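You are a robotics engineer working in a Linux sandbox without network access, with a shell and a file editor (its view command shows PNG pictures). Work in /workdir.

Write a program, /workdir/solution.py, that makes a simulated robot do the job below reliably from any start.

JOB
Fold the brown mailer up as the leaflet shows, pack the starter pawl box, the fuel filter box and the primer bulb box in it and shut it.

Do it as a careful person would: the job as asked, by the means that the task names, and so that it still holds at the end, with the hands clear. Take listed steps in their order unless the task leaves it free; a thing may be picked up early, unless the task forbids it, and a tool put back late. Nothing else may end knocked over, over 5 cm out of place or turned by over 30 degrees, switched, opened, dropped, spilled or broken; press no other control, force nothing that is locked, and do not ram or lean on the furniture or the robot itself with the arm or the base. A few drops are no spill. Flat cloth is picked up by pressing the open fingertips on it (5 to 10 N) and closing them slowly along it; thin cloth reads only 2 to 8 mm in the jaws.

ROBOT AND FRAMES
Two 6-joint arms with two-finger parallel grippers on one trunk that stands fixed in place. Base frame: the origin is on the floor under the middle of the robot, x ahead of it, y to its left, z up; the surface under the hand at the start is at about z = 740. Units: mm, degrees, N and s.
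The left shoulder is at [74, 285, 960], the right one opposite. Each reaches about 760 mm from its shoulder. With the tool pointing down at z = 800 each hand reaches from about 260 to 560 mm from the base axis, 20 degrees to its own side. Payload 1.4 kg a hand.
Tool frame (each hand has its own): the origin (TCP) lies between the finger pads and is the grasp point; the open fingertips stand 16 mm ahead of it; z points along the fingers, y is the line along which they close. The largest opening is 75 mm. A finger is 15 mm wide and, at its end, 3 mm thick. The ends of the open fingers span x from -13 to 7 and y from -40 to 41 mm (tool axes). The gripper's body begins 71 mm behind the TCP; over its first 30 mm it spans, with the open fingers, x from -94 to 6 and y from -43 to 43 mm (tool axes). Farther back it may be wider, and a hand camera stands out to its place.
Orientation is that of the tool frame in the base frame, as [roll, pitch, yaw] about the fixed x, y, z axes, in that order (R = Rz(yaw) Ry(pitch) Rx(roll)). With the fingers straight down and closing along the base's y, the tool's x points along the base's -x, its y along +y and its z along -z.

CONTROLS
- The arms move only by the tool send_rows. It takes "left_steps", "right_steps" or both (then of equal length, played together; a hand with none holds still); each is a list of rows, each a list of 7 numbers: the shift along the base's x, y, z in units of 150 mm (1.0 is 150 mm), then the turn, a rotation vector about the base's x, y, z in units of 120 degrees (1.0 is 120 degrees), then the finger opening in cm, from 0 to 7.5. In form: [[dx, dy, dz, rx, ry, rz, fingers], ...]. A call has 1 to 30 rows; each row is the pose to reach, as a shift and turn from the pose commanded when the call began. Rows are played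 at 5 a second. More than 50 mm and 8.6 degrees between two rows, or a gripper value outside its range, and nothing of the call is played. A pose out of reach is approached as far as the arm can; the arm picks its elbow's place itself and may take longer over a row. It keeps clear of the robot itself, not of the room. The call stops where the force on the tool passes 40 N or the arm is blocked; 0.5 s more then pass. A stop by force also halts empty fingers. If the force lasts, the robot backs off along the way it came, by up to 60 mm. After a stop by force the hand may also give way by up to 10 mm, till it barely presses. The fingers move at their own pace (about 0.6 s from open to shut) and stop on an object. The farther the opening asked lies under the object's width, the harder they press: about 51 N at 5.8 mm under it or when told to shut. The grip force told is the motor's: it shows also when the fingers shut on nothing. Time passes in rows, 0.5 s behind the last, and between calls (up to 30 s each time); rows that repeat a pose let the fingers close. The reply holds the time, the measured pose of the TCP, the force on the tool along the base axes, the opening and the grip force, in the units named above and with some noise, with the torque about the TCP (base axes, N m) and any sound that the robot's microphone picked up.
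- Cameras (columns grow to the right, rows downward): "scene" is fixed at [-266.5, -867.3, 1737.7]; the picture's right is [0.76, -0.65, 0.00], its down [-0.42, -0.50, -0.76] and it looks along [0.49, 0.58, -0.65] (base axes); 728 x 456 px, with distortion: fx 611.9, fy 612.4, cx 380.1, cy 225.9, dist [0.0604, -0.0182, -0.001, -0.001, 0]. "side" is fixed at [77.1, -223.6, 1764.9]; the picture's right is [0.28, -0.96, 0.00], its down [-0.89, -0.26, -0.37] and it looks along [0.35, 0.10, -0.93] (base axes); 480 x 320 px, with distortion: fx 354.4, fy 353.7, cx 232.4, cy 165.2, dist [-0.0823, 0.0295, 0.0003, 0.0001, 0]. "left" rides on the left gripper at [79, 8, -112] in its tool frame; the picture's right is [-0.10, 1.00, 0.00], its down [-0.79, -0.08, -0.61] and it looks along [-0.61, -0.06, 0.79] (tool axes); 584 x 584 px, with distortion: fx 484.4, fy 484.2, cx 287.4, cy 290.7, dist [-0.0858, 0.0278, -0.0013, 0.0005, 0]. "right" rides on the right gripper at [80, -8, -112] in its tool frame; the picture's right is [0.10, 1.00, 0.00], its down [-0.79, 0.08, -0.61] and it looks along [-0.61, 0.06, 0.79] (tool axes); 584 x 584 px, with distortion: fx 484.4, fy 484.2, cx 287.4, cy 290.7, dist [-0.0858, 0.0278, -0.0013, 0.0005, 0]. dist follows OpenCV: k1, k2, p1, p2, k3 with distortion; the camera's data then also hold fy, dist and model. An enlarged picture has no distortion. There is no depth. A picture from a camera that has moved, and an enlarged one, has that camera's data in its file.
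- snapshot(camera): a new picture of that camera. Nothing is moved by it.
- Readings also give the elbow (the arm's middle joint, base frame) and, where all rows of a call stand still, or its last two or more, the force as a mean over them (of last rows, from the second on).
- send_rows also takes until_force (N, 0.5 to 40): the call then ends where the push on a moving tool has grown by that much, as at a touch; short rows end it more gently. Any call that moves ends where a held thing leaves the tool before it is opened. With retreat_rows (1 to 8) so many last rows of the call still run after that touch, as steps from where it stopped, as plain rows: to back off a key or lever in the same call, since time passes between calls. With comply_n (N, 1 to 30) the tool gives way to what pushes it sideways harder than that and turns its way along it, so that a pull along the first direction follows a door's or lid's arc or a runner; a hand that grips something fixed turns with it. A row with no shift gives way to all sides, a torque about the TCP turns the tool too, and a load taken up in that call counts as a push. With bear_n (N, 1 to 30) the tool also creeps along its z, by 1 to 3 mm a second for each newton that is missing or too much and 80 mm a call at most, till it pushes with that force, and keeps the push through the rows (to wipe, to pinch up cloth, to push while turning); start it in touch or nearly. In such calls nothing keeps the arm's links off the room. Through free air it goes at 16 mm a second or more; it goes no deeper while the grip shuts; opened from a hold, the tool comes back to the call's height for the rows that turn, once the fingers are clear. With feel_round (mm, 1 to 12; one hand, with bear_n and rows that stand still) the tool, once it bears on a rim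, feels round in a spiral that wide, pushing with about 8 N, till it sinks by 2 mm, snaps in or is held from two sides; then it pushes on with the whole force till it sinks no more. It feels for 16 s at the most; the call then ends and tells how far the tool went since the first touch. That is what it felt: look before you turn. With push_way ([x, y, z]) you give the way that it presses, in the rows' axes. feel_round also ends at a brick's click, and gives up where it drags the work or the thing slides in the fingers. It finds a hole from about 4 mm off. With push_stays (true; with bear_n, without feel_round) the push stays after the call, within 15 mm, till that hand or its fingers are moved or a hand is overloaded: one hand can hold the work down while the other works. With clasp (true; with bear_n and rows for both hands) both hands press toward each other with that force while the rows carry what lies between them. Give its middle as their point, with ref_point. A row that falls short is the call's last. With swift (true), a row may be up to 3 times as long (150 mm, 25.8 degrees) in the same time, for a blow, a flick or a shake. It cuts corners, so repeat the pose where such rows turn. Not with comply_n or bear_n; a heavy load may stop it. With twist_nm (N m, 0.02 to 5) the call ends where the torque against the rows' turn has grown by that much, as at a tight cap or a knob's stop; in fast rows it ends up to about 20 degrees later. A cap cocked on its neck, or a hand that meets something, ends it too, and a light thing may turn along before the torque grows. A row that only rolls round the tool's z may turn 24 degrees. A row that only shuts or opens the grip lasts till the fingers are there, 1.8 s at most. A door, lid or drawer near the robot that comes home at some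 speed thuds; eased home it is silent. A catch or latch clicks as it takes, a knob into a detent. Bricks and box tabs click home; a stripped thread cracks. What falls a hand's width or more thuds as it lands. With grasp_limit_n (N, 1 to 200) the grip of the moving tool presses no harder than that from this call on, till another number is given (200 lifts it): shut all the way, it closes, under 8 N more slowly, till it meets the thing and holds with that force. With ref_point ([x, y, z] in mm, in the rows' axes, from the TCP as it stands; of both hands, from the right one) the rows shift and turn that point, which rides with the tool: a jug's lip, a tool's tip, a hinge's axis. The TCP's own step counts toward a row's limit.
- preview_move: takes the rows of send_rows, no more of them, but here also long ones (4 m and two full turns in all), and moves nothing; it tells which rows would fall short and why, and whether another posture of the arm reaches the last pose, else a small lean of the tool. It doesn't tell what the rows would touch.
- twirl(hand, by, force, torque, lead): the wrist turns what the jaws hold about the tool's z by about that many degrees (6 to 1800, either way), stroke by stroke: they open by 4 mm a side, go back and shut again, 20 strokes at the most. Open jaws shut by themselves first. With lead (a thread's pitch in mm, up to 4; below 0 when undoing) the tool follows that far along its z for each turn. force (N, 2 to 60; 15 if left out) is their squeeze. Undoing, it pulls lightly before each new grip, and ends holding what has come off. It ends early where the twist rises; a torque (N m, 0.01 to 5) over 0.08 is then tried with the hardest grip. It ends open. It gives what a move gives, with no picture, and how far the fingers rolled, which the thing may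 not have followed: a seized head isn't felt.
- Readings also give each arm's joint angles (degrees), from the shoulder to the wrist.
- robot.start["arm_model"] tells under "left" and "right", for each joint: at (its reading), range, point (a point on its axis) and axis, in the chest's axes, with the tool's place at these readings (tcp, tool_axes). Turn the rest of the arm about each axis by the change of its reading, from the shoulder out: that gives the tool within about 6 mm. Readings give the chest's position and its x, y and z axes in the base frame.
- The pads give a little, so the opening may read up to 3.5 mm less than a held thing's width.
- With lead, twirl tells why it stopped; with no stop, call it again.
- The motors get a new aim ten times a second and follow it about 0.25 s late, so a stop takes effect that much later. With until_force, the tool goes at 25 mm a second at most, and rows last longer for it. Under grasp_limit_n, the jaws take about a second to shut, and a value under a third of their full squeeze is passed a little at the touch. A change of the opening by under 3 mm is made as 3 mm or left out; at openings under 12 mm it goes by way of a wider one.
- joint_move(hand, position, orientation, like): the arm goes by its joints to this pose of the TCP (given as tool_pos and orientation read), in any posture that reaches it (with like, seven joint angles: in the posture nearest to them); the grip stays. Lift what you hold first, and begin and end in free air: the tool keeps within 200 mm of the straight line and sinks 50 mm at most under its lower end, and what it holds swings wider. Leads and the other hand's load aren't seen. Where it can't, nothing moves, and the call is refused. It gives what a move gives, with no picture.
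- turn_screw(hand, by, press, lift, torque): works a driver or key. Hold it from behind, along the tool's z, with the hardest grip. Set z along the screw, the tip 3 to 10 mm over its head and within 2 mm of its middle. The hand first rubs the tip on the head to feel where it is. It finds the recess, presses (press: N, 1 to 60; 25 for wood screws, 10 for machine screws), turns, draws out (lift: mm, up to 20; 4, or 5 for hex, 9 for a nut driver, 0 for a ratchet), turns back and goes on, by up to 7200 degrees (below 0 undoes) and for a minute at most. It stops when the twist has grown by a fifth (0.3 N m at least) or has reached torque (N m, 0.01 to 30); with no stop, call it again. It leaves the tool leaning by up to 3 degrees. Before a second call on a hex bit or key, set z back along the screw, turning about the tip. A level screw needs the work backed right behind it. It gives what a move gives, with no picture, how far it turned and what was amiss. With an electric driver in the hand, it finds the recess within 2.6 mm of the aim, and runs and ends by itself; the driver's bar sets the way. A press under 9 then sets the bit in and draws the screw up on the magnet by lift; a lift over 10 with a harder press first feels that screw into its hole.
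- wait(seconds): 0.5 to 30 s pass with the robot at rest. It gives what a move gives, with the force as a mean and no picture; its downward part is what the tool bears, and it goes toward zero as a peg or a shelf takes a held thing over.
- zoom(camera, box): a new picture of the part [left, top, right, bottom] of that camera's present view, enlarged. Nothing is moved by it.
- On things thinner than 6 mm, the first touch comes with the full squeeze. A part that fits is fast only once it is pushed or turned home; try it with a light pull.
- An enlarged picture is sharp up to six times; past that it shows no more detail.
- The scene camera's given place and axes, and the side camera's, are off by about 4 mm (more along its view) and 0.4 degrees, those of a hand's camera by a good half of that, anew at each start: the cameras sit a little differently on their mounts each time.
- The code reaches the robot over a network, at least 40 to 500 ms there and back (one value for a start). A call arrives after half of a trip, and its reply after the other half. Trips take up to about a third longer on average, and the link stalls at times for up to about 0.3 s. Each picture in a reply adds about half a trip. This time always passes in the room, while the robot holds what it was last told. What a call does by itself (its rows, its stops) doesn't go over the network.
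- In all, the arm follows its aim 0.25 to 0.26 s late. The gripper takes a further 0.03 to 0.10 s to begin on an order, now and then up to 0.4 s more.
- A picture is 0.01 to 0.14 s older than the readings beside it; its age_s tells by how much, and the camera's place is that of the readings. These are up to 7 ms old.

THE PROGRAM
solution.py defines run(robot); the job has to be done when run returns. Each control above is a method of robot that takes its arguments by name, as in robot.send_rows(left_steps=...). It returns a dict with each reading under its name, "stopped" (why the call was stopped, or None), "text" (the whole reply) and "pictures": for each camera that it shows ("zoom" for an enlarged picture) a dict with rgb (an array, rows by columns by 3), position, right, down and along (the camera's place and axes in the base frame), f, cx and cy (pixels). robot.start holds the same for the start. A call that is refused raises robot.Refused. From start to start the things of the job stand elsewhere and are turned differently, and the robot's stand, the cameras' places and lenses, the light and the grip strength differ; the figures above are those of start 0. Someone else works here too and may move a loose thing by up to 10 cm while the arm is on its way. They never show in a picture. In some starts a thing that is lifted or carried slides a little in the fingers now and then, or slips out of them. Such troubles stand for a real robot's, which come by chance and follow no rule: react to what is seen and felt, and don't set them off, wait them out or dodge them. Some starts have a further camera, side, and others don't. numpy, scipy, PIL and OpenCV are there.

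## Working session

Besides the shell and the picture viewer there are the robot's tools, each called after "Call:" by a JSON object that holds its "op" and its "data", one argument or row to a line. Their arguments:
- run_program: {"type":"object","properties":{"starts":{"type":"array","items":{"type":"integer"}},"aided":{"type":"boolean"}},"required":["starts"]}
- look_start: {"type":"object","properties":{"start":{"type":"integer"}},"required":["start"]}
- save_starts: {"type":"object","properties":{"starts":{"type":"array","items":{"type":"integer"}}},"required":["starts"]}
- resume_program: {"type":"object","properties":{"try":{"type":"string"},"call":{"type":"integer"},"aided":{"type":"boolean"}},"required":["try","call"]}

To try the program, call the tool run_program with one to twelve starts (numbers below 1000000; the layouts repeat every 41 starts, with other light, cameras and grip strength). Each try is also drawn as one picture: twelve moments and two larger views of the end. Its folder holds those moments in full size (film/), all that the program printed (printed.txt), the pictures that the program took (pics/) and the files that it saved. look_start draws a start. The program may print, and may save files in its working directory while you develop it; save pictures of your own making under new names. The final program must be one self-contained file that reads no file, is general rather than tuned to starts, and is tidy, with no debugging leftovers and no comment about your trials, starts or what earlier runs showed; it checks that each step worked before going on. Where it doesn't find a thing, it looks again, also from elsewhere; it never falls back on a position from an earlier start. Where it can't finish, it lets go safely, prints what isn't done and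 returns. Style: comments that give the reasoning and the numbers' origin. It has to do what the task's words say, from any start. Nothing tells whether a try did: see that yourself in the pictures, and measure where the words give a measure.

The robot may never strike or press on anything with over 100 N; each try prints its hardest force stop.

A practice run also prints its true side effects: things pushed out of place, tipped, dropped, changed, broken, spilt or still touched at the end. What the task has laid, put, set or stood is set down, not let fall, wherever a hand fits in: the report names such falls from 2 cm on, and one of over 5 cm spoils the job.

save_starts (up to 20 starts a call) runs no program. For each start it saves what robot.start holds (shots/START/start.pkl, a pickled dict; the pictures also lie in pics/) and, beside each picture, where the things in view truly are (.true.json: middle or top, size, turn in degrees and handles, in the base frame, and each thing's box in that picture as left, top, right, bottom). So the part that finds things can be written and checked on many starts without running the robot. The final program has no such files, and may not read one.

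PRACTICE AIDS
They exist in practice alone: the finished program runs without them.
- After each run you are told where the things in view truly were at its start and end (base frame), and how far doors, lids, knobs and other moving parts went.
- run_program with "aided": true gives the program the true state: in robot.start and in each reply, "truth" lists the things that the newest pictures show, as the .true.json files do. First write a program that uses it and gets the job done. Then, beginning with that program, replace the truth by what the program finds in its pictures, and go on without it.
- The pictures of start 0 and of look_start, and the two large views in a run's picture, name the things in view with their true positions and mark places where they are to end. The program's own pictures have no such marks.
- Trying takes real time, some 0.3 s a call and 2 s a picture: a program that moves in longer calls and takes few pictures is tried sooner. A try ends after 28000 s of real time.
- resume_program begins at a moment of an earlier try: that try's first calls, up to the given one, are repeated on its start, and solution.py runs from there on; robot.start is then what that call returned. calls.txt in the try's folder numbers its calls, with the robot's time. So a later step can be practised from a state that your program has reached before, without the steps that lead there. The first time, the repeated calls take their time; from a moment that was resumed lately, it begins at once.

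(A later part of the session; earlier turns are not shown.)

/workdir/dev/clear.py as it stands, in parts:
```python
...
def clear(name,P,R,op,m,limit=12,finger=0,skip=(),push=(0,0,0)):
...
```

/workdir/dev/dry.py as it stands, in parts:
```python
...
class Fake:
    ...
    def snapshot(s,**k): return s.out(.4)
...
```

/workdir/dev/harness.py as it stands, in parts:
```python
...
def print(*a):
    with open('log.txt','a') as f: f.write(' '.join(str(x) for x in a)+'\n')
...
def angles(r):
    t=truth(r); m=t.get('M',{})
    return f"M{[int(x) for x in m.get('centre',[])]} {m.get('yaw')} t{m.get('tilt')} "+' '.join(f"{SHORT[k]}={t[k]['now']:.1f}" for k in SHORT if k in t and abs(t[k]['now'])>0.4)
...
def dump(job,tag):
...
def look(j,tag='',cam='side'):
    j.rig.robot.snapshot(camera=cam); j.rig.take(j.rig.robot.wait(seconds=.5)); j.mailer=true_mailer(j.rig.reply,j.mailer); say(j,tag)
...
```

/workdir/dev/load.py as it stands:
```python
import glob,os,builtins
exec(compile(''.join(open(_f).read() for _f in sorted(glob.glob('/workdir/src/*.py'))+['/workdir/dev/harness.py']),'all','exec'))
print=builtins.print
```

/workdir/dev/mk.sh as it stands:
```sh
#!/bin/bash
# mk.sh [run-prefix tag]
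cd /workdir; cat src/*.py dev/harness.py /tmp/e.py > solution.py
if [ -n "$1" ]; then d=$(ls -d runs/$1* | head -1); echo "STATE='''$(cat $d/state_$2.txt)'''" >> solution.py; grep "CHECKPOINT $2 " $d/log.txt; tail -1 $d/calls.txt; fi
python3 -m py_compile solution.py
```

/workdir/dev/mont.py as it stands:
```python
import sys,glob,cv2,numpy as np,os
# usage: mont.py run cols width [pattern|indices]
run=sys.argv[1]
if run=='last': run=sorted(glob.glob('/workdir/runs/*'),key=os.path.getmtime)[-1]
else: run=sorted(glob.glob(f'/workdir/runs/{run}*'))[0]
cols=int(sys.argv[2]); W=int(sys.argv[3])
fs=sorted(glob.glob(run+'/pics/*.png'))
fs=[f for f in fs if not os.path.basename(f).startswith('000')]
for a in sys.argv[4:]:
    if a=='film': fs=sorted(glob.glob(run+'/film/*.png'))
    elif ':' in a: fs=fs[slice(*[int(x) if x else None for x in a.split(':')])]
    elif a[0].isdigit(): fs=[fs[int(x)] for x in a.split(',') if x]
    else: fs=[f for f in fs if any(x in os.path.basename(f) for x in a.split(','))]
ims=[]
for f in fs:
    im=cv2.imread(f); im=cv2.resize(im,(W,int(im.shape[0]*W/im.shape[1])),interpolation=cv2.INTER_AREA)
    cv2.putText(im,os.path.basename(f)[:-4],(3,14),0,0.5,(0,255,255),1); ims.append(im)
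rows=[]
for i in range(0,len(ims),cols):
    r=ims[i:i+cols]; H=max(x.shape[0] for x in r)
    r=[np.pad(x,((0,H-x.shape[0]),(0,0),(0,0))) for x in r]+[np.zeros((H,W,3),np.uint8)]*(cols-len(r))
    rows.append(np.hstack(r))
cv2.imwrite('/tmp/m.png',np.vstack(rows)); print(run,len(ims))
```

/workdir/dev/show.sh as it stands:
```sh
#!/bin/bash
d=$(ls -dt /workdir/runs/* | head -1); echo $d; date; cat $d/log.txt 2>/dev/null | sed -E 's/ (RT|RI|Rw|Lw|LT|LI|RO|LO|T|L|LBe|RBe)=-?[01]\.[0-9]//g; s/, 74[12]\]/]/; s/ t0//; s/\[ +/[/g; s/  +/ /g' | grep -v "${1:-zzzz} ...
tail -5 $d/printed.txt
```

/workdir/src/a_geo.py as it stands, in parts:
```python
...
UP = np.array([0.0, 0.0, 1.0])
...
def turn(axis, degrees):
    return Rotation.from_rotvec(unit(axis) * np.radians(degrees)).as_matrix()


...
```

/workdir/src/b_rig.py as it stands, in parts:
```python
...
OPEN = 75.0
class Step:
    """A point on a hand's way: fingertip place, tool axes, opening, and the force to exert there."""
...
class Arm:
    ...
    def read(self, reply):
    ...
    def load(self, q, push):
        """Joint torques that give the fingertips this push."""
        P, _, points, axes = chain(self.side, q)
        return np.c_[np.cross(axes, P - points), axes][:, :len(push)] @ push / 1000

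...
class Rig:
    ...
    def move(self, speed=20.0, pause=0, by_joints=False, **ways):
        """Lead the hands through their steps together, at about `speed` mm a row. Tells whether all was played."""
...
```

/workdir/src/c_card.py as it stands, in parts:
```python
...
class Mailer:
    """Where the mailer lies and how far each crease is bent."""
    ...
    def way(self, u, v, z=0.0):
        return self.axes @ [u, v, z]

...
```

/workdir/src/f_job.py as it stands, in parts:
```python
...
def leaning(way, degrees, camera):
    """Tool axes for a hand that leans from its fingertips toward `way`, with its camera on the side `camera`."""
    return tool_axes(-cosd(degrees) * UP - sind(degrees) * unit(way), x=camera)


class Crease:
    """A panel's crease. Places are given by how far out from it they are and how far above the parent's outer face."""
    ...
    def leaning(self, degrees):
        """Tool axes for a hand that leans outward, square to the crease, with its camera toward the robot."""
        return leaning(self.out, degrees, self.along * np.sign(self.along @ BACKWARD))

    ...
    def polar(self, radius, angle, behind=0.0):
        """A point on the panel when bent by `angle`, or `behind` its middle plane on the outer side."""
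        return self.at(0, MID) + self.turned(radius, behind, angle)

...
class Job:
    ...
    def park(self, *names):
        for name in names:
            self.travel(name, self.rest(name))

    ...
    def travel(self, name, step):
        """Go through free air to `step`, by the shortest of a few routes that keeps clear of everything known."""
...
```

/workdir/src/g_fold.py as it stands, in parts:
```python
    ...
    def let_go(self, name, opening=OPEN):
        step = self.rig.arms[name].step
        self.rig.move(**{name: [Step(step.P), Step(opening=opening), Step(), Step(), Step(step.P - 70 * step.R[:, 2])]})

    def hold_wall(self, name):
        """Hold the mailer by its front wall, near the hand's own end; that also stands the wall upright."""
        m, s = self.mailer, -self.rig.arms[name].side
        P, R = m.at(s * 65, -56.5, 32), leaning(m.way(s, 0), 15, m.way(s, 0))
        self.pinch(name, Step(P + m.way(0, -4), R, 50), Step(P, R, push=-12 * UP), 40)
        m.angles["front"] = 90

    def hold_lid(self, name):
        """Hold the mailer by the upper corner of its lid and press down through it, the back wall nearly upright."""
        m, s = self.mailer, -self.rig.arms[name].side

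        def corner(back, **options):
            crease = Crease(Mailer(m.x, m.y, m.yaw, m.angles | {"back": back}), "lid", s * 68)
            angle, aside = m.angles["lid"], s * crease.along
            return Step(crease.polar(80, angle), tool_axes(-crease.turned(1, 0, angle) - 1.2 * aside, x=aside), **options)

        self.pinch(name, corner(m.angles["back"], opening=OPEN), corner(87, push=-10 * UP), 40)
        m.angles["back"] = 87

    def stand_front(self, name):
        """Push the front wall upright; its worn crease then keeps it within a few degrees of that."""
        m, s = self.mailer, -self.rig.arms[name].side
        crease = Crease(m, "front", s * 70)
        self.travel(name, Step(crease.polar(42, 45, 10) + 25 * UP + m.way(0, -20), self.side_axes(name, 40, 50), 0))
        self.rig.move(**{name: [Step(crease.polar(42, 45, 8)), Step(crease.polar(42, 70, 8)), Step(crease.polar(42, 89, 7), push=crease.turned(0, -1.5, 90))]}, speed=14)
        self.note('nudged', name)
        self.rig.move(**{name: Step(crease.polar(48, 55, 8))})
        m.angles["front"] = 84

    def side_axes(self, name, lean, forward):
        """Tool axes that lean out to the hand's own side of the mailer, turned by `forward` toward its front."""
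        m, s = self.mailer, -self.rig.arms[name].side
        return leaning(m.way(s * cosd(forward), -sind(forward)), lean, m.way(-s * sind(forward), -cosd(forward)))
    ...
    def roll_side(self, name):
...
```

View /workdir/start0/pics/000_scene.png

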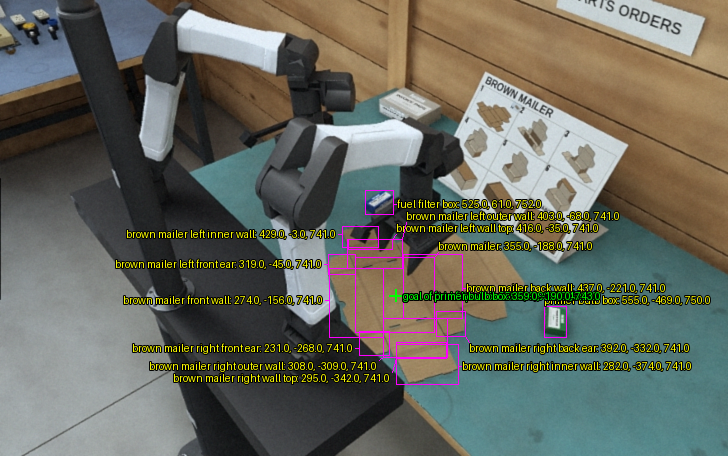

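```bash
cd /workdir && for r in 050 051 053 054; do d=$(ls -d runs/$r*); echo $d; cat $d/log.txt | sed -E 's/ (Rw|Lw|LT|LI|LO|T|L|LBe|LFe)=-?[0-9]+\.[0-9]//g; s/, 74[12]\]/]/; s/ t0//; s/\[ +/[/g; s/  +/ /g' | grep -E "^(roll|up|pinched|released|end)" | cut -c1-230; done
```

```text
runs/050_start2
up 45 r [147.4 -1.9 100.1] miss [-2.2 -1.9 -0.4] F[-0.8 0.1 0.4] o70 M[408, 5] -88.0 F=83.5 B=78.0 RO=40.1 RT=7.4 RI=6.4 RFe=92.3 RBe=79.3
up 60 r [126.1 -1.7 117.8] miss [-2.5 -1.7 0.9] F[-1.1 0.3 -0.2] o70 M[408, 5] -88.0 F=83.5 B=78.0 RO=55.8 RT=7.0 RI=6.1 RFe=92.3 RBe=79.3
up 75 r [102.2 -2.2 127.5] miss [-1.9 -2.2 0.2] F[-1.2 0.3 -0.7] o70 M[408, 5] -88.0 F=83.5 B=76.2 RO=70.1 RT=6.9 RI=5.9 RFe=92.3 RBe=83.3
up 90 r [75.7 -1.2 129.9] miss [-2. -1.2 -1.1] F[-0.6 0.1 -0.2] o70 M[408, 5] -88.0 F=83.5 B=75.7 RO=85.8 RT=6.3 RI=5.5 RFe=92.3 RBe=88.2
runs/051_start2
up r [109.4 -11.7 98.3] miss [-0.9 -2.4 -0.4] F[-0.9 0.2 -0.5] o30 M[408, 5] -88.0 F=83.5 B=74.1 RO=87.2 RT=3.4 RI=2.7 RFe=92.3 RBe=88.6
roll 110 r [93.8 -11.5 98.2] miss [-3.8 -3. 0.8] F[-1.8 0.1 -1.5] o40 M[408, 5] -88.0 F=83.4 B=74.1 RO=90.8 RT=11.3 RI=9.6 RFe=94.3 RBe=91.6
roll 130 r [78.8 -12.7 89.8] miss [-3.7 -4.1 0.3] F[-1.9 0.3 -2.3] o40 M[408, 5] -88.0 F=83.3 B=74.1 RO=91.5 RT=25.6 RI=13.6 RFe=101.8 RBe=94.4
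roll 150 r [75.8 -13.7 70.8] miss [-4.7 -6.5 0.2] F[-0.9 0.8 -3.4] o59 M[408, 5] -88.0 F=83.2 B=74.1 RO=91.5 RT=46.6 RI=13.5 RFe=102.1 RBe=97.3
roll 180 r [75.4 -15.3 50.6] miss [-1.4 -6.8 -1.6] F[0. 0.7 -3.4] o59 M[408, 5] -88.0 F=83.2 B=74.3 RO=90.3 RT=63.0 RI=34.2 RFe=92.3 RBe=98.4
roll 205 r [81.1 -16.3 42.9] miss [2.8 -5.8 -0.1] F[0.7 0.7 -3.9] o50 M[408, 5] -88.0 F=83.2 B=74.2 RO=89.8 RT=53.6 RI=70.9 RFe=92.3 RBe=94.0
roll 230 r [86.2 -14.8 36.5] miss [3. -3. 2.5] F[1.6 0.1 -2.3] o38 M[408, -1] -87.0 F=83.2 B=74.5 RO=88.4 RT=48.5 RI=90.6 RFe=92.1 RBe=89.0
roll 255 r [90.1 -14.9 35.2] miss [-0.8 -2.9 7. ] F[1.7 1. -2.8] o26 M[408, 0] -87.0 F=83.2 B=74.8 RO=89.3 RT=43.2 RI=108.8 RFe=91.2 RBe=89.3
pinched r [91.6 -14.2 35.2] miss [-3.2 -2.2 7.2] F[-0.2 0.7 -1. ] o22 M[408, 1] -87.0 F=83.2 B=75.6 RO=89.6 RT=41.9 RI=114.7 RFe=90.6 RBe=89.4
released r [90.2 -11.5 35.5] miss [-4.6 0.5 7.5] F[0.1 0.2 -0.2] o40 M[409, -5] -86.0 F=83.2 B=76.1 RO=88.3 RT=41.1 RI=97.8 RFe=90.5 RBe=89.0
end M[405, 9] -89.0 RO=51.5 RT=31.4 RI=63.7 RFe=90.5
runs/053_start2
pinched l [-96.8 34.5 31. ] miss [-1.8 -1.5 -1. ] F[0. 0.1 -0.1] o2 M[400, 3] -90.0 F=84.3 B=61.4 RO=35.3 RT=1.3 RI=1.3 RBe=78.0
runs/054_start2
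pinched l [-96.2 45.2 47.2] miss [-1.2 -0.8 0.2] F[0. 0.2 -0.3] o2 M[400, 3] -90.0 F=84.3 B=61.5 RT=1.3 RI=1.3
up r [109.5 -25.9 99. ] miss [-0.9 -1.9 0.6] F[-1.6 0.9 -0.8] o30 M[394, 2, 748] -90.0 t4 B=66.9 RO=88.0 RT=3.7 RI=2.7 RFe=89.1 RBe=88.6
roll 110 r [95.1 -28.6 97.2] miss [-2.5 -4.6 0.1] F[-1.9 0.5 -1.5] o40 M[387, 7, 747] -94.0 t3 B=62.8 RO=90.4 RT=7.5 RI=6.0 RFe=90.1 RBe=90.6
roll 130 r [84. -29.1 87.5] miss [1.5 -5.1 -1.6] F[-4.9 1.7 -4.2] o40 M[378, 15, 752] -100.0 t6 B=63.2 RO=92.6 RT=10.7 RI=6.9 RFe=110.5 RBe=95.3
roll 150 r [83. -27. 69.6] miss [3.1 -3. -0.9] F[-5.2 2.1 -6.1] o57 M[379, 22, 746] -100.0 t2 B=62.7 RO=94.4 RT=20.5 RI=9.9 RFe=135.1 RBe=99.6
roll 180 r [79.8 -21.9 57.6] miss [3.5 2.1 5.6] F[-5.6 3.1 -12.1] o57 M[381, 23] -98.0 B=62.4 RO=94.7 RT=63.6 RI=11.6 RFe=138.4 RBe=107.3
roll 205 r [69.6 -18.6 64.1] miss [-8.1 5.4 21. ] F[-2.4 4.6 -14.9] o49 M[381, 23, 743] -98.0 t2 B=64.1 RO=100.9 RT=59.9 RI=15.8 RFe=145.1 RBe=119.5
roll 230 r [65.4 -16.7 67. ] miss [-17.3 7.3 32.8] F[0.2 5.4 -15.6] o37 M[381, 23] -97.0 t1 B=63.7 RO=101.5 RT=54.0 RI=38.0 RFe=136.0 RBe=119.5
roll 255 r [61.2 -14.1 67.6] miss [-29.2 9.9 39.3] F[1.2 6.4 -15.8] o23 M[383, 21] -96.0 B=63.2 RO=100.8 RT=54.3 RI=37.3 RFe=128.8 RBe=118.1
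pinched r [60.9 -7.7 70.7] miss [-33.9 16.3 42.7] F[-0.7 5.9 -14.8] o0 M[385, 19] -95.0 B=63.2 RO=101.6 RT=57.9 RI=18.0 RFe=129.5 RBe=121.0
released r [56.3 -1.4 73.5] miss [-38.5 22.6 45.5] F[-0.1 5.2 -13.8] o30 M[388, 16] -93.0 B=63.2 RO=96.6 RT=61.0 RI=17.0 RFe=114.3 RBe=111.4
end M[391, 13] -92.0 RO=57.1 RT=32.5 RI=17.8 RFe=82.6 RBe=78.0
```

```bash
cd /workdir && for r in 052; do d=$(ls -d runs/$r*); echo $d; cat $d/log.txt | sed -E 's/ (Rw|Lw|LT|LI|LO|T|L|LBe|LFe)=-?[0-9]+\.[0-9]//g; s/, 74[12]\]/]/; s/ t0//; s/\[ +/[/g; s/  +/ /g' | grep -E "^(roll|up|pinched|released|end|back)" | cut -c1-230; done; python3 - <<'E'
import pickle,json
t=json.load(open('/workdir/shots/2/pics/000_scene.true.json')) if False else None
import glob
print(glob.glob('/workdir/shots/2/*'),glob.glob('/workdir/shots/2/pics/*'))
E
```

```text
runs/052_start2
pinched r [65.1 -61.5 29.3] miss [0.1 -1. -2.7] F[-0.1 -0. -0. ] o2 M[400, 2] -91.0 F=89.9 B=70.6 RT=0.9 RI=1.0 RFe=-7.5 RBe=-0.6
backearL -13 l [-130.9 75.1 9. ] miss [-1.4 -2.1 -4.8] F[0.2 0.3 -0. ] o0 M[402, 3] -90.0 F=90.5 B=70.7 RT=0.9 RFe=-7.5 RBe=-0.6
backearL 21 l [-132.2 53.2 13.8] miss [1.5 -8.1 -3.5] F[-0. -0.1 0.1] o0 M[401, 4] -90.0 F=90.8 B=79.1 RT=0.9 RFe=-7.5 RBe=-0.6
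backearL 49 l [-127.4 35.1 20.4] miss [3.3 -10. -0.5] F[2.1 0. -1. ] o0 M[400, 4] -89.0 F=90.9 B=79.1 RT=0.9 RFe=-7.5 RBe=-0.6
backearL 70 l [-116.7 24.3 24.4] miss [4.1 -7.5 0.7] F[1.7 0.2 -1. ] o0 M[400, 4] -89.0 F=90.9 B=79.1 RT=0.9 RFe=-7.5 RBe=-0.6
backearL 90 l [-102.9 20.4 26.6] miss [3.3 -3.3 1. ] F[1.2 0.5 -0.6] o0 M[400, 4] -89.0 F=90.9 B=78.5 RT=0.9 RFe=-7.5 RBe=-0.6
backearL 111 l [-88.2 21.8 26.5] miss [1.2 -0.6 0.7] F[1.5 0.8 -0.7] o0 M[400, 4] -89.0 F=90.9 B=74.7 RT=0.9 RFe=-7.5 RBe=-0.6
backearL 137 l [-73.4 30. 26.3] miss [0.3 1.8 1.7] F[0.3 0.6 0.5] o0 M[400, 4] -89.0 F=90.8 B=71.2 RT=0.9 RFe=-7.5
backearL 164 l [-63.8 44.1 25.9] miss [-1.1 5.2 3.6] F[0.7 0.8 -0.7] o0 M[400, 4] -90.0 F=90.8 B=62.4 RT=0.9 RFe=-7.5 RBe=-0.6
pinched l [-64.6 -61.5 29.6] miss [0.4 -1. -2.4] F[0. 0. 0.] o2 M[399, 3] -90.0 F=90.4 B=62.8 RFe=-7.4 RBe=-0.6
backearR -11 r [131. 74. 10.8] miss [1.4 -3.2 -3.1] F[-0.7 0.7 -0.2] o0 M[399, 4] -90.0 F=91.1 B=62.8 RT=0.9 RI=0.9 RFe=-7.4 RBe=0.9
backearR 23 r [132.3 52.2 14.3] miss [-1.4 -9. -3. ] F[0. -0.1 0.2] o0 M[399, 4] -91.0 F=91.2 B=78.4 RT=0.9 RI=0.9 RFe=-7.4 RBe=15.2
backearR 52 r [126. 33.4 19.9] miss [-4.7 -11.7 -1. ] F[-1.3 -0. -0.6] o0 M[398, 3] -91.0 F=91.3 B=79.1 RT=0.9 RI=0.9 RFe=-7.4 RBe=40.8
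backearR 70 r [116.2 24.5 23.9] miss [-4.7 -7.3 0.1] F[-1.6 0.1 -1. ] o0 M[398, 3] -91.0 F=91.3 B=79.1 RT=0.9 RI=0.9 RFe=-7.4 RBe=60.1
backearR 90 r [103.2 20.5 26.1] miss [-3. -3.2 0.6] F[-1.5 0.5 -0.8] o0 M[398, 3] -91.0 F=91.3 B=79.1 RT=0.9 RI=0.9 RFe=-7.4 RBe=81.2
backearR 112 r [88.2 22.2 25.9] miss [-1.2 -0.3 0. ] F[-1.7 0.9 -0.8] o0 M[398, 3] -91.0 F=91.3 B=75.3 RT=0.9 RI=0.9 RFe=-7.4 RBe=104.4
backearR 137 r [73.4 29.6 25.2] miss [-0.2 1.3 0.7] F[-0.4 0.6 0.3] o0 M[398, 3] -91.0 F=91.3 B=71.2 RT=0.9 RI=0.9 RFe=-7.4 RBe=130.0
backearR 162 r [64.2 42.4 23.9] miss [1.5 3.6 1.6] F[-0.5 0.7 -0.4] o0 M[398, 3] -91.0 F=91.3 B=61.3 RT=0.9 RFe=-7.4 RBe=152.3
up r [85.3 -1. 132.9] miss [-1.5 -1. 0.3] F[-1.4 0.4 -0.6] o70 M[400, 6] -90.0 F=91.0 B=61.4 RO=78.2 RT=7.1 RI=6.2 RFe=88.9 RBe=83.1
back r [205.7 -1.8 122.9] miss [-1.1 -1.8 0.5] F[0.6 -0.2 0.4] o70 M[400, 6] -90.0 F=91.1 B=61.4 RO=35.9 RT=1.3 RI=1.4 RBe=78.1
pinched l [-96.3 35. 31.4] miss [-1.3 -1. -0.6] F[0. 0.1 -0. ] o2 M[400, 3] -90.0 F=84.3 B=61.4 RO=35.3 RT=1.3 RI=1.3 RFe=82.7 RBe=78.0
up r [108.1 -20.1 106.6] miss [-2.2 3.9 8.3] F[-2.1 0.8 -1.8] o30 M[406, 15] -86.0 B=92.4 RO=71.1 RT=17.2 RI=16.5 RFe=86.3
roll 110 r [95. -26.9 99.2] miss [-2.5 -2.9 2.1] F[-2.3 0.6 -1.9] o40 M[406, 15] -86.0 B=92.4 RO=79.7 RT=18.3 RI=17.6 RFe=87.8
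roll 130 r [79.1 -28.1 91. ] miss [-3.4 -4.1 1.8] F[-2.7 1.3 -3. ] o40 M[406, 15] -86.0 B=92.4 RO=82.8 RT=25.2 RI=24.6 RFe=88.3 RBe=89.3
roll 150 r [74.3 -27.9 75.1] miss [-5.6 -3.9 4.6] F[-2. 1.8 -4.3] o57 M[406, 15] -86.0 B=92.4 RO=84.8 RT=33.0 RI=32.0 RFe=88.6 RBe=89.4
roll 180 r [71.3 -28.2 54.5] miss [-5. -4.2 2.5] F[-0.1 1. -5.2] o57 M[406, 15] -86.0 F=84.3 B=92.0 RO=84.5 RT=35.1 RI=66.3 RFe=88.6 RBe=89.3
roll 205 r [79.4 -27.8 41.8] miss [1.6 -3.8 -1.3] F[1.3 0.1 -2.6] o49 M[406, 15] -86.0 F=84.4 B=91.7 RO=84.7 RT=31.4 RI=101.8 RFe=88.6 RBe=89.3
roll 230 r [77.5 -24.8 39.9] miss [-5.2 -0.8 5.7] F[2.6 0.3 -1.8] o37 M[407, 13] -86.0 F=84.7 B=91.6 RO=87.1 RT=23.1 RI=117.8 RFe=89.0 RBe=89.4
roll 255 r [82.5 -23.2 32.4] miss [-7.9 0.8 4.1] F[2.7 -0. 0.9] o21 M[407, 12] -85.0 F=84.9 B=91.5 RO=90.4 RT=30.0 RI=131.3 RFe=89.8 RBe=89.9
pinched r [86.3 -23.8 32.5] miss [-8.5 0.2 4.5] F[0.1 0.9 -2.2] o11 M[407, 12] -85.0 F=85.1 B=91.5 RO=90.5 RT=48.0 RI=126.8 RFe=90.0 RBe=90.2
released r [85.9 -23.9 32.3] miss [-8.9 0.1 4.3] F[0.4 0.8 -1.6] o30 M[407, 12] -85.0 F=85.0 B=91.5 RO=89.4 RT=40.6 RI=119.3 RFe=89.4 RBe=89.5
end M[408, 8] -86.0 RO=50.0 RT=22.4 RI=72.1 RFe=82.7
['/workdir/shots/2/start.pkl', '/workdir/shots/2/pics'] ['/workdir/shots/2/pics/000_scene.png', '/workdir/shots/2/pics/000_left.json', '/workdir/shots/2/pics/000_left.png', '/workdir/shots/2/pics/000_side.true.json', '/workdir/shots/2/pics/000_scene.json', '/workdir/shots/2/pics/000_scene.true.json', '/workdir/shots/2/pics/000_right.true.json', '/workdir/shots/2/pics/000_right.png', '/workdir/shots/2/pics/000_left.true.json', '/workdir/shots/2/pics/000_side.json', '/workdir/shots/2/pics/000_right.json', '/workdir/shots/2/pics/000_side.png']
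```

```bash
cd /workdir && python3 - <<'E'
import re
s=open('src/g_fold.py').read()
a=s.index('    def hold_lid(self, name):'); b=s.index('    def stand_front(self, name):')
s=s[:a]+'''    def hold_lid(self, name):
        """Hold the mailer by the upper corner of its lid and press down through it, the back wall nearly upright.

        The open jaws first come round the wing, and the far finger draws it up from wherever it leans.
        """
        rig, m, s = self.rig, self.mailer, -self.rig.arms[name].side

        def grip(back, aside, up, tilt, ahead=0.0, **options):
            crease = Crease(Mailer(m.x, m.y, m.yaw, m.angles | {"back": back}), "lid", s * aside)
            R = turn(m.way(-1, 0), tilt) @ leaning(m.way(s, 0), 50, m.way(s, 0))
            return Step(crease.polar(up, m.angles["lid"]) - m.way(0, ahead), R, **options)

        wide = grip(68, 120, 62, 0, opening=OPEN)
        self.travel(name, Step(wide.P + m.way(s * 45, 0, 15), wide.R, OPEN))
        rig.move(**{name: [wide, grip(83, 120, 62, 0, 36)]}, speed=14)
        self.note('drawn', name)
        rig.move(**{name: [grip(82, 120, 62, 6), grip(82, 68, 80, 8 - m.angles["lid"])]})
        rig.move(**{name: Step(opening=0)}, grasp_limit_n=40, pause=3)
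        self.note('pinched', name)
        tilt = 3 - m.angles["lid"]
        rig.move(**{name: [grip(82, 68, 80, tilt + 5, push=-4 * UP), grip(87, 68, 80, tilt, push=-10 * UP)]}, speed=10)
        self.note('holding', name)
        m.angles["back"] = 87

'''+s[b:]
open('src/g_fold.py','w').write(s)
E
cat > /tmp/t.py <<'E'
exec(open('/workdir/dev/clear.py').read())
for x in (400,):
  for B,args in ((61,(68,120,62,0)),(78,(68,120,62,0)),(83,(83,120,62,0,36)),(78,(82,120,62,6)),(78,(82,68,80,11)),(74,(82,68,80,11)),(87,(87,68,80,6))):
    m=Mailer(x,3,-90,dict(front=84,back=B,lid=-3,frontearL=84,frontearR=84,backearL=80,backearR=80,outerR=35)); s=-1
    def grip(back, aside, up, tilt, ahead=0.0, **options):
            crease = Crease(Mailer(m.x, m.y, m.yaw, m.angles | {"back": back}), "lid", s * aside)
            R = turn(m.way(-1, 0), tilt) @ leaning(m.way(s, 0), 50, m.way(s, 0))
            return Step(crease.polar(up, m.angles["lid"]) - m.way(0, ahead), R, **options)
    g=grip(*args); print(B,args,g.P,g.R[:,2]*10,clear('left',g.P,g.R,75,m,limit=20))
E
python3 /tmp/t.py
cat > /tmp/e.py <<'E'
def experiment(robot,j,g,m):
    look(j,'begin'); j.hold_lid('left'); robot.snapshot(camera='left'); look(j,'held')
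    dump(j,'lid')
    j.roll_side('right'); robot.snapshot(camera='right')
    j.park('right'); j.let_go('left'); j.park('left'); look(j,'end')
    dump(j,'sideR')
E
dev/mk.sh 052 raised; python3 dev/dry.py 052
```

```text
61 (68, 120, 62, 0) [506.3 123.  856.2] [ 0.  -7.7 -6.4] m39/39 b280 wingL:7(f+ x-13 z-8..-12)
78 (68, 120, 62, 0) [506.3 123.  856.2] [ 0.  -7.7 -6.4] m39/39 b280 wingL:12(f- x7 z-0..-4)
83 (83, 120, 62, 0, 36) [439.  123.  865.2] [ 0.  -7.7 -6.4] m39/39 b217 wingL:0(f+ x-2 z0..-28)
78 (82, 120, 62, 6) [477.1 123.  864.8] [-0.7 -7.7 -6.4] m33/33 b261 
78 (82, 68, 80, 11) [480.5  71.  882.5] [-1.2 -7.7 -6.3] m28/28 b274 tuck:17(rack x-54 z-74..-74)
74 (82, 68, 80, 11) [480.5  71.  882.5] [-1.2 -7.7 -6.3] m28/28 b274 lid:12(f+ x-14 z-16..-36) tuck:4(f+ x-59 z-52..-56) wingL:13(f+ x0 z-24..-36)
87 (87, 68, 80, 6) [468.2  71.  884.1] [-0.7 -7.7 -6.4] m39/39 b258 tuck:16(rack x-54 z-74..-74)
CHECKPOINT raised clock 481.7 calls 71
273 530.4 s wait
begin M[408, 8, 742] -86.0 t0 RO=50.0 RT=22.4 RI=72.1 RFe=82.7 LFe=86.6 LBe=78.8 Rw=-1.5
travel left 0.0 2 [47.1 29.6]
held M[408, 8, 742] -86.0 t0 RO=50.0 RT=22.4 RI=72.1 RFe=82.7 LFe=86.6 LBe=78.8 Rw=-1.5
CHECKPOINT lid clock 543.7999999999998 calls 11
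travel right 0.0 1 [90.  31.6]
travel right 0.0 1 [ 34.7 122.4]
travel left 0.0 1 [ 47.8 124.4]
end M[408, 8, 742] -86.0 t0 RO=50.0 RT=22.4 RI=72.1 RFe=82.7 LFe=86.6 LBe=78.8 Rw=-1.5
CHECKPOINT sideR clock 575.1999999999999 calls 29

calls 29 time 45
```

Call:
{"op": "resume_program", "data": {
  "try": "052_start2",
  "call": 250,
  "aided": true
}}

```text
start 2: the program ran to its end; ended at 536 s after 29 calls; force stops 0; side effects: none; picture: runs/055_start2/film.png
truly, at the start (base frame, mm): brown mailer middle [376.0, -56.0, 741.0], turned 164.0 degrees; starter pawl box middle [261.0, 216.0, 751.0], turned 105.0 degrees; brown mailer inside top [375.0, -60.0, 743.0], turned 164.0 degrees; fuel filter box middle [390.0, 234.0, 752.0], turned -103.0 degrees; primer bulb box middle [212.0, -384.0, 750.0], turned -133.0 degrees; brown mailer right front ear middle [285.0, 60.0, 741.0], turned to -0.0 degrees (shut 90.0, open 0.0); brown mailer back wall middle [352.0, -141.0, 741.0], turned to -0.0 degrees (shut 90.0, open 0.0); brown mailer lid middle [328.0, -224.0, 741.0], turned to -0.0 degrees (shut 90.0, open 0.0); brown mailer right back ear middle [237.0, -106.0, 741.0], turned to 0.0 degrees (shut 90.0, open 0.0); brown mailer right lid wing middle [222.0, -194.0, 741.0], turned to 0.0 degrees (shut 90.0, open 0.0); brown mailer front wall middle [400.0, 28.0, 741.0], turned to 0.0 degrees (shut 90.0, open 0.0); brown mailer right outer wall middle [251.0, -20.0, 741.0], turned to -0.0 degrees (shut 90.0, open 0.0); brown mailer tuck flap middle [305.0, -303.0, 741.0], turned to -0.0 degrees (shut 90.0, open 0.0); brown mailer right wall top middle [217.0, -11.0, 741.0], turned to 0.0 degrees (shut 90.0, open 0.0); brown mailer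 right inner wall middle [185.0, -1.0, 741.0], turned to 0.0 degrees (shut 90.0, open 0.0); brown mailer left lid wing middle [434.0, -255.0, 741.0], turned to 0.0 degrees (shut 90.0, open 0.0)
truly, at the end (base frame, mm): brown mailer middle [384.0, 4.0, 741.0], turned -90.0 degrees; starter pawl box middle [308.0, 466.0, 751.0], turned 105.0 degrees; brown mailer inside top [388.0, 4.0, 743.0], turned -90.0 degrees; fuel filter box middle [418.0, 472.0, 752.0], turned -103.0 degrees; primer bulb box middle [212.0, -384.0, 750.0], turned -133.0 degrees; brown mailer left inner wall middle [384.0, 204.0, 743.0], turned to 0.2 degrees (shut 90.0, open 0.0); brown mailer right wall top middle [384.0, -134.0, 794.0], turned to 34.3 degrees (shut 90.0, open 0.0); brown mailer left wall top middle [384.0, 169.0, 742.0], turned to 0.2 degrees (shut 90.0, open 0.0); brown mailer right inner wall middle [384.0, -108.0, 814.0], turned to 62.9 degrees (shut 90.0, open 0.0); brown mailer left outer wall middle [384.0, 134.0, 742.0], turned to 0.4 degrees (shut 90.0, open 0.0); brown mailer right outer wall middle [384.0, -114.0, 766.0], turned to 50.7 degrees (shut 90.0, open 0.0); brown mailer right front ear middle [349.0, -94.0, 775.0], turned to 82.7 degrees (shut 90.0, open 0.0); brown mailer left lid wing middle [464.0, 115.0, 857.0], turned to 0.2 degrees (shut 90.0, open 0.0); brown mailer right lid wing middle [464.0, -106.0, 858.0], turned to 1.1 degrees (shut 90.0, open 0.0); brown mailer left back ear middle [423.0, 104.0, 776.0], turned to 78.4 degrees (shut 90.0, open 0.0); brown mailer right back ear middle [423.0, -96.0, 776.0], turned to 78.1 degrees (shut 90.0, open 0.0)
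truly, parts that move: brown mailer right front ear turns from 90 (shut) to 0 (open) degrees: -0 at the start, -0 to 94 on the way, 82.7 at the end; brown mailer back wall turns from 90 (shut) to 0 (open) degrees: -0 at the start, -0 to 79 on the way, 78.4 at the end; brown mailer lid turns from 90 (shut) to 0 (open) degrees: -0 at the start, -2.7 to 4.9 on the way, 0.1 at the end; brown mailer right back ear turns from 90 (shut) to 0 (open) degrees: 0 at the start, 0 to 94.7 on the way, 78.1 at the end; brown mailer right lid wing turns from 90 (shut) to 0 (open) degrees: 0 at the start, 0 to 1.1 on the way, 1.1 at the end; brown mailer front wall turns from 90 (shut) to 0 (open) degrees: 0 at the start, 0 to 84.4 on the way, 82.5 at the end; brown mailer right outer wall turns from 90 (shut) to 0 (open) degrees: -0 at the start, -0 to 90.8 on the way, 50.7 at the end; brown mailer tuck flap turns from 90 (shut) to 0 (open) degrees: -0 at the start, -1.3 to 0.6 on the way, 0.6 at the end
```

```bash
cd /workdir && dev/show.sh; python3 dev/mont.py last 3 500
```

```text
/workdir/runs/055_start2
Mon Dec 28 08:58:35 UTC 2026
begin M[400, 6] -90.0 F=84.4 RO=35.4 RFe=82.8 RBe=78.1 LFe=86.7 LBe=78.5
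travel left 0.0 2 [45.8 29.6]
drawn l [-120.4 43.4 127.5] miss [-0.4 4.5 2.3] F[0.6 -0. -0.9] o74 M[391, 0] -86.0 L=-2.7 RO=35.2 LFe=86.7 LBe=78.5
pinched l [-66.2 78.2 143.2] miss [1.8 -2.2 0.7] F[0. 0.1 -0. ] o2 M[386, 4, 743] -90.0 t1 B=74.2 L=3.0 RO=34.5 RFe=82.6 RBe=77.9 LBe=78.5
holding l [-65.3 67.1 146.5] miss [2.7 -1. 2.4] F[0.1 0.7 -10.2] o2 M[385, 4] -90.0 B=78.4 L=4.4 RO=34.5 RFe=82.6 RBe=77.9 LBe=78.5
held M[385, 4] -90.0 B=78.4 L=4.4 RO=34.5 RFe=82.6 RBe=77.9 LBe=78.5
CHECKPOINT lid clock 500.3 calls 11
travel right 0.0 2 [27.4 16.8]
up r [110.3 -27.3 98.3] miss [-0. -3.3 -0.1] F[-2.2 0.9 -1.3] o30 M[385, 5] -90.0 B=78.2 L=4.7 RO=87.4 RT=4.3 RI=3.4 RFe=89.0 RBe=88.8 LBe=78.5
roll 110 r [95.4 -26.2 98.8] miss [-2.2 -2.2 1.7] F[-3. 0.8 -2.4] o40 M[385, 5] -90.0 F=82.6 L=4.7 RO=90.4 RT=11.6 RI=9.9 RFe=90.1 RBe=90.1 LBe=78.5
roll 130 r [80.5 -26.2 91.1] miss [-2. -2.2 1.9] F[-2.7 0.9 -2.6] o40 M[384, 5] -90.0 F=82.6 L=4.7 RO=90.5 RT=26.4 RI=13.7 RFe=91.3 RBe=90.9 LBe=78.5
roll 150 r [76.4 -27.3 72.9] miss [-3.6 -3.3 2.4] F[-1.5 1.1 -3.2] o57 M[384, 5] -90.0 F=82.5 L=4.9 RO=90.8 RT=46.1 RI=13.4 RFe=94.0 RBe=93.5 LBe=78.5
roll 180 r [75. -26.7 51.8] miss [-1.3 -2.7 -0.3] F[0.2 0.3 -3.6] o57 M[384, 5] -90.0 F=82.5 L=4.8 RO=89.9 RT=65.1 RI=31.8 RFe=89.5 RBe=94.7 LBe=78.5
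roll 205 r [80.8 -26.6 41.4] miss [3. -2.6 -1.7] F[1.3 -0.1 -2.2] o48 M[384, 5] -91.0 F=82.5 L=4.6 RO=89.2 RT=65.4 RI=62.7 RFe=89.4 RBe=92.6 LBe=78.5
roll 230 r [84.5 -25.6 34.9] miss [1.8 -1.6 0.7] F[1.9 -0.3 -0.1] o38 M[384, 5] -90.0 F=82.5 L=4.5 RO=88.4 RT=61.6 RI=85.3 RFe=89.2 RBe=89.1 LBe=78.5
roll 255 r [87.2 -24.5 32.8] miss [-3.2 -0.5 4.4] F[2.1 0.2 0.2] o23 M[385, 5] -90.0 F=82.5 L=4.3 RO=89.0 RT=58.2 RI=101.1 RFe=89.3 RBe=89.2 LBe=78.5
pinched r [92.4 -25.1 32.3] miss [-2.4 -1.1 4.3] F[-0.2 0.7 -1.2] o8 M[385, 5] -90.0 F=82.5 L=3.3 RO=90.4 RT=57.1 RI=122.0 RFe=89.9 RBe=90.0 LBe=78.4
released r [89.3 -23.1 33. ] miss [-5.5 0.9 5. ] F[0.1 0.2 -0.4] o30 M[385, 4] -90.0 F=82.5 L=3.0 RO=89.3 RT=46.5 RI=110.0 RFe=89.4 RBe=89.3 LBe=78.4
travel right 0.0 1 [46.1 122.4]
travel left 0.0 1 [47.5 124.4]
end M[384, 4] -90.0 RO=50.7 RT=34.3 RI=62.9 RFe=82.7 RBe=78.1 LBe=78.4
CHECKPOINT sideR clock 535.8 calls 29
/workdir/runs/055_start2 7
```

View /tmp/m.png

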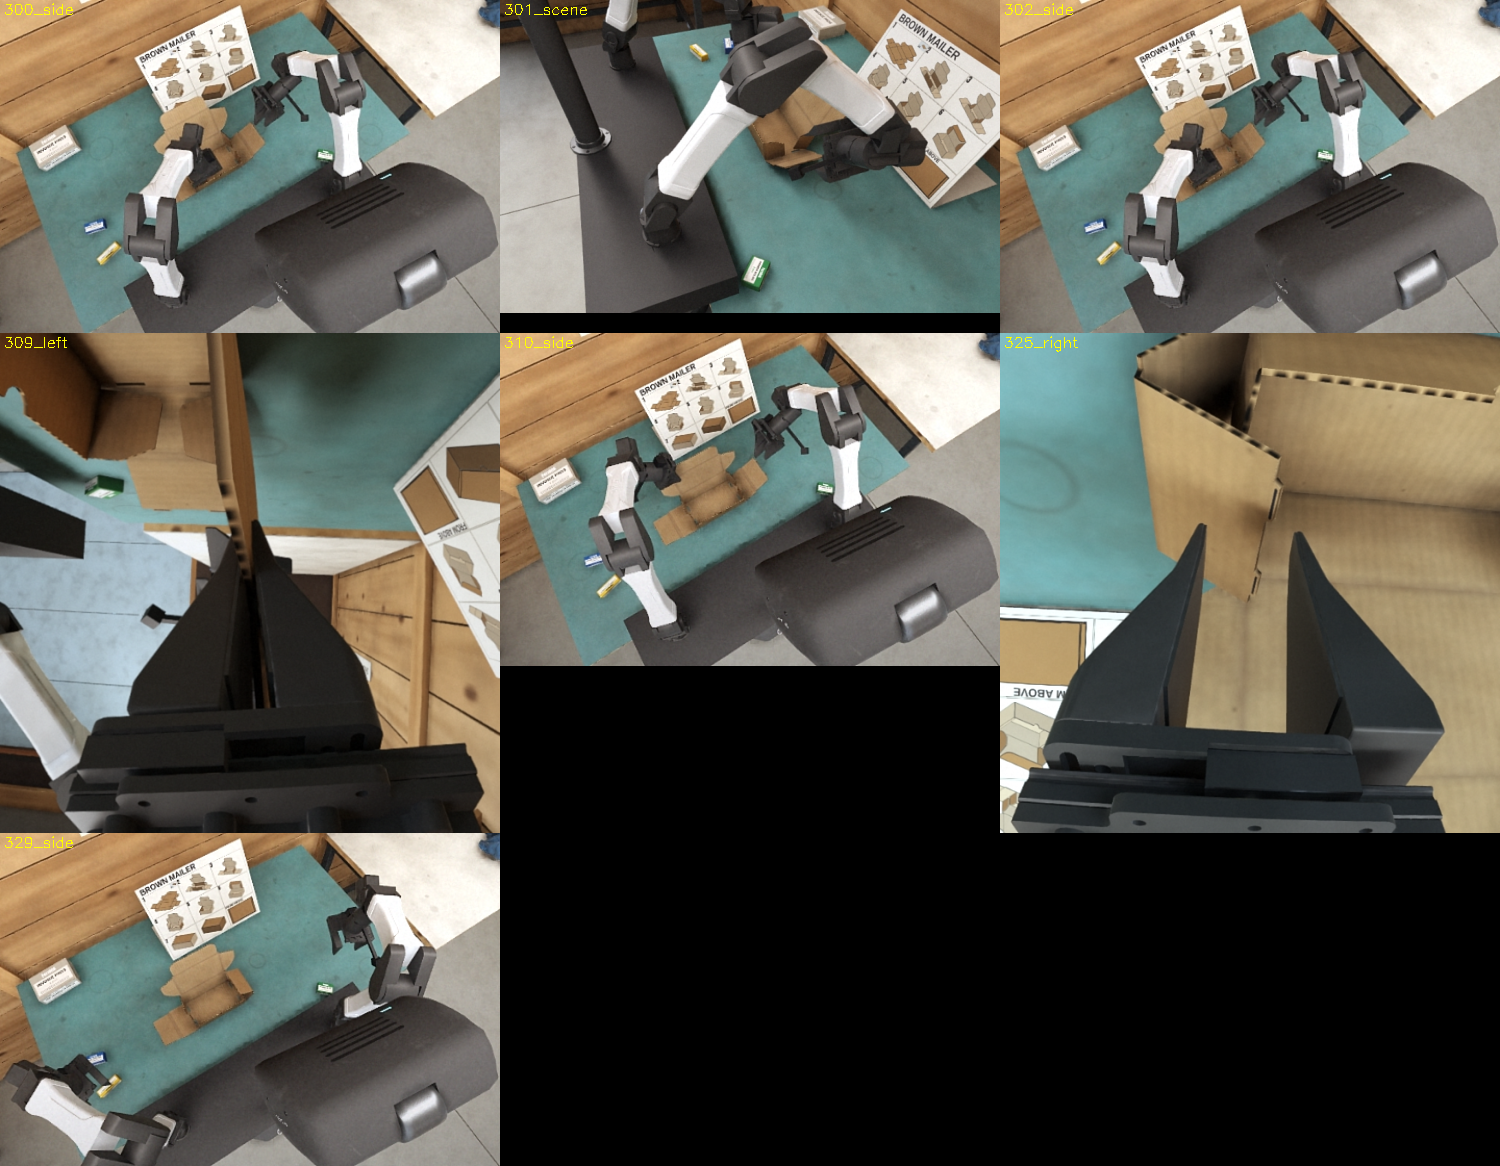

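```bash
cd /workdir && cat > /tmp/e.py <<'E'
def experiment(robot,j,g,m):
    j.park('left'); look(j,'begin'); j.hold_wall('right'); j.hold_lid('left'); j.let_go('right'); look(j,'held')
    dump(j,'lid')
    j.roll_side('right'); robot.snapshot(camera='right')
    j.park('right'); j.let_go('left'); j.park('left'); look(j,'end')
    dump(j,'sideR')
E
dev/mk.sh 052 raised; python3 dev/dry.py 055
```

```text
CHECKPOINT raised clock 481.7 calls 71
273 530.4 s wait
travel left 0.0 1 [ 47.9 124.4]
begin M[384, 4, 741] -90.0 t0 RO=50.7 RT=34.3 RI=62.9 RFe=82.7 RBe=78.1 LBe=78.4 Rw=1.1
travel right -0.8 2 [77.  -0.3]
travel left 0.0 1 [124.4  29.5]
held M[384, 4, 741] -90.0 t0 RO=50.7 RT=34.3 RI=62.9 RFe=82.7 RBe=78.1 LBe=78.4 Rw=1.1
CHECKPOINT lid clock 567.5999999999999 calls 16
travel right 0.0 2 [ 7.7 29.8]
travel right -0.1 1 [ 34.5 122.4]
travel left 0.0 1 [ 47.9 124.4]
end M[384, 4, 741] -90.0 t0 RO=50.7 RT=34.3 RI=62.9 RFe=82.7 RBe=78.1 LBe=78.4 Rw=1.1
CHECKPOINT sideR clock 602.0000000000001 calls 34

calls 34 time 66
```

Call:
{"op": "resume_program", "data": {
  "try": "052_start2",
  "call": 250,
  "aided": true
}}

```text
start 2: the program ran to its end; ended at 560 s after 34 calls; force stops 0; side effects: none; picture: runs/056_start2/film.png
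truly, at the start (base frame, mm): brown mailer middle [376.0, -56.0, 741.0], turned 164.0 degrees; starter pawl box middle [261.0, 216.0, 751.0], turned 105.0 degrees; brown mailer inside top [375.0, -60.0, 743.0], turned 164.0 degrees; fuel filter box middle [390.0, 234.0, 752.0], turned -103.0 degrees; primer bulb box middle [212.0, -384.0, 750.0], turned -133.0 degrees; brown mailer right front ear middle [285.0, 60.0, 741.0], turned to -0.0 degrees (shut 90.0, open 0.0); brown mailer back wall middle [352.0, -141.0, 741.0], turned to -0.0 degrees (shut 90.0, open 0.0); brown mailer lid middle [328.0, -224.0, 741.0], turned to -0.0 degrees (shut 90.0, open 0.0); brown mailer right back ear middle [237.0, -106.0, 741.0], turned to 0.0 degrees (shut 90.0, open 0.0); brown mailer right lid wing middle [222.0, -194.0, 741.0], turned to 0.0 degrees (shut 90.0, open 0.0); brown mailer front wall middle [400.0, 28.0, 741.0], turned to 0.0 degrees (shut 90.0, open 0.0); brown mailer right outer wall middle [251.0, -20.0, 741.0], turned to -0.0 degrees (shut 90.0, open 0.0); brown mailer tuck flap middle [305.0, -303.0, 741.0], turned to -0.0 degrees (shut 90.0, open 0.0); brown mailer right wall top middle [217.0, -11.0, 741.0], turned to 0.0 degrees (shut 90.0, open 0.0); brown mailer right inner wall middle [185.0, -1.0, 741.0], turned to 0.0 degrees (shut 90.0, open 0.0); brown mailer left lid wing middle [434.0, -255.0, 741.0], turned to 0.0 degrees (shut 90.0, open 0.0)
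truly, at the end (base frame, mm): brown mailer middle [397.0, 6.0, 741.0], turned -90.0 degrees; starter pawl box middle [308.0, 466.0, 751.0], turned 105.0 degrees; brown mailer inside top [401.0, 6.0, 743.0], turned -90.0 degrees; fuel filter box middle [418.0, 472.0, 752.0], turned -103.0 degrees; primer bulb box middle [212.0, -384.0, 750.0], turned -133.0 degrees; brown mailer left inner wall middle [396.0, 205.0, 742.0], turned to 0.2 degrees (shut 90.0, open 0.0); brown mailer left wall top middle [396.0, 171.0, 742.0], turned to 0.2 degrees (shut 90.0, open 0.0); brown mailer left front ear middle [361.0, 102.0, 774.0], turned to 86.7 degrees (shut 90.0, open 0.0); brown mailer left outer wall middle [396.0, 136.0, 742.0], turned to 0.1 degrees (shut 90.0, open 0.0); brown mailer left lid wing middle [467.0, 117.0, 859.0], turned to 0.1 degrees (shut 90.0, open 0.0); brown mailer right wall top middle [397.0, -89.0, 806.0], turned to 69.5 degrees (shut 90.0, open 0.0); brown mailer right front ear middle [362.0, -89.0, 774.0], turned to 89.5 degrees (shut 90.0, open 0.0); brown mailer right lid wing middle [467.0, -104.0, 859.0], turned to 1.1 degrees (shut 90.0, open 0.0); brown mailer right outer wall middle [397.0, -92.0, 773.0], turned to 89.8 degrees (shut 90.0, open 0.0); brown mailer left back ear middle [432.0, 106.0, 774.0], turned to 78.5 degrees (shut 90.0, open 0.0); brown mailer right inner wall middle [397.0, -85.0, 776.0], turned to 108.9 degrees (shut 90.0, open 0.0)
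truly, parts that move: brown mailer right front ear turns from 90 (shut) to 0 (open) degrees: -0 at the start, -0 to 91 on the way, 89.5 at the end; brown mailer back wall turns from 90 (shut) to 0 (open) degrees: -0 at the start, -0 to 83.7 on the way, 83.6 at the end; brown mailer lid turns from 90 (shut) to 0 (open) degrees: -0 at the start, -3.2 to 1 on the way, -0.9 at the end; brown mailer right back ear turns from 90 (shut) to 0 (open) degrees: 0 at the start, 0 to 91 on the way, 89.5 at the end; brown mailer right lid wing turns from 90 (shut) to 0 (open) degrees: 0 at the start, 0 to 1.1 on the way, 1.1 at the end; brown mailer front wall turns from 90 (shut) to 0 (open) degrees: 0 at the start, 0 to 90.5 on the way, 83.8 at the end; brown mailer right outer wall turns from 90 (shut) to 0 (open) degrees: -0 at the start, -0 to 90.5 on the way, 89.8 at the end; brown mailer tuck flap turns from 90 (shut) to 0 (open) degrees: -0 at the start, -1.3 to -0 on the way, -1 at the end
```

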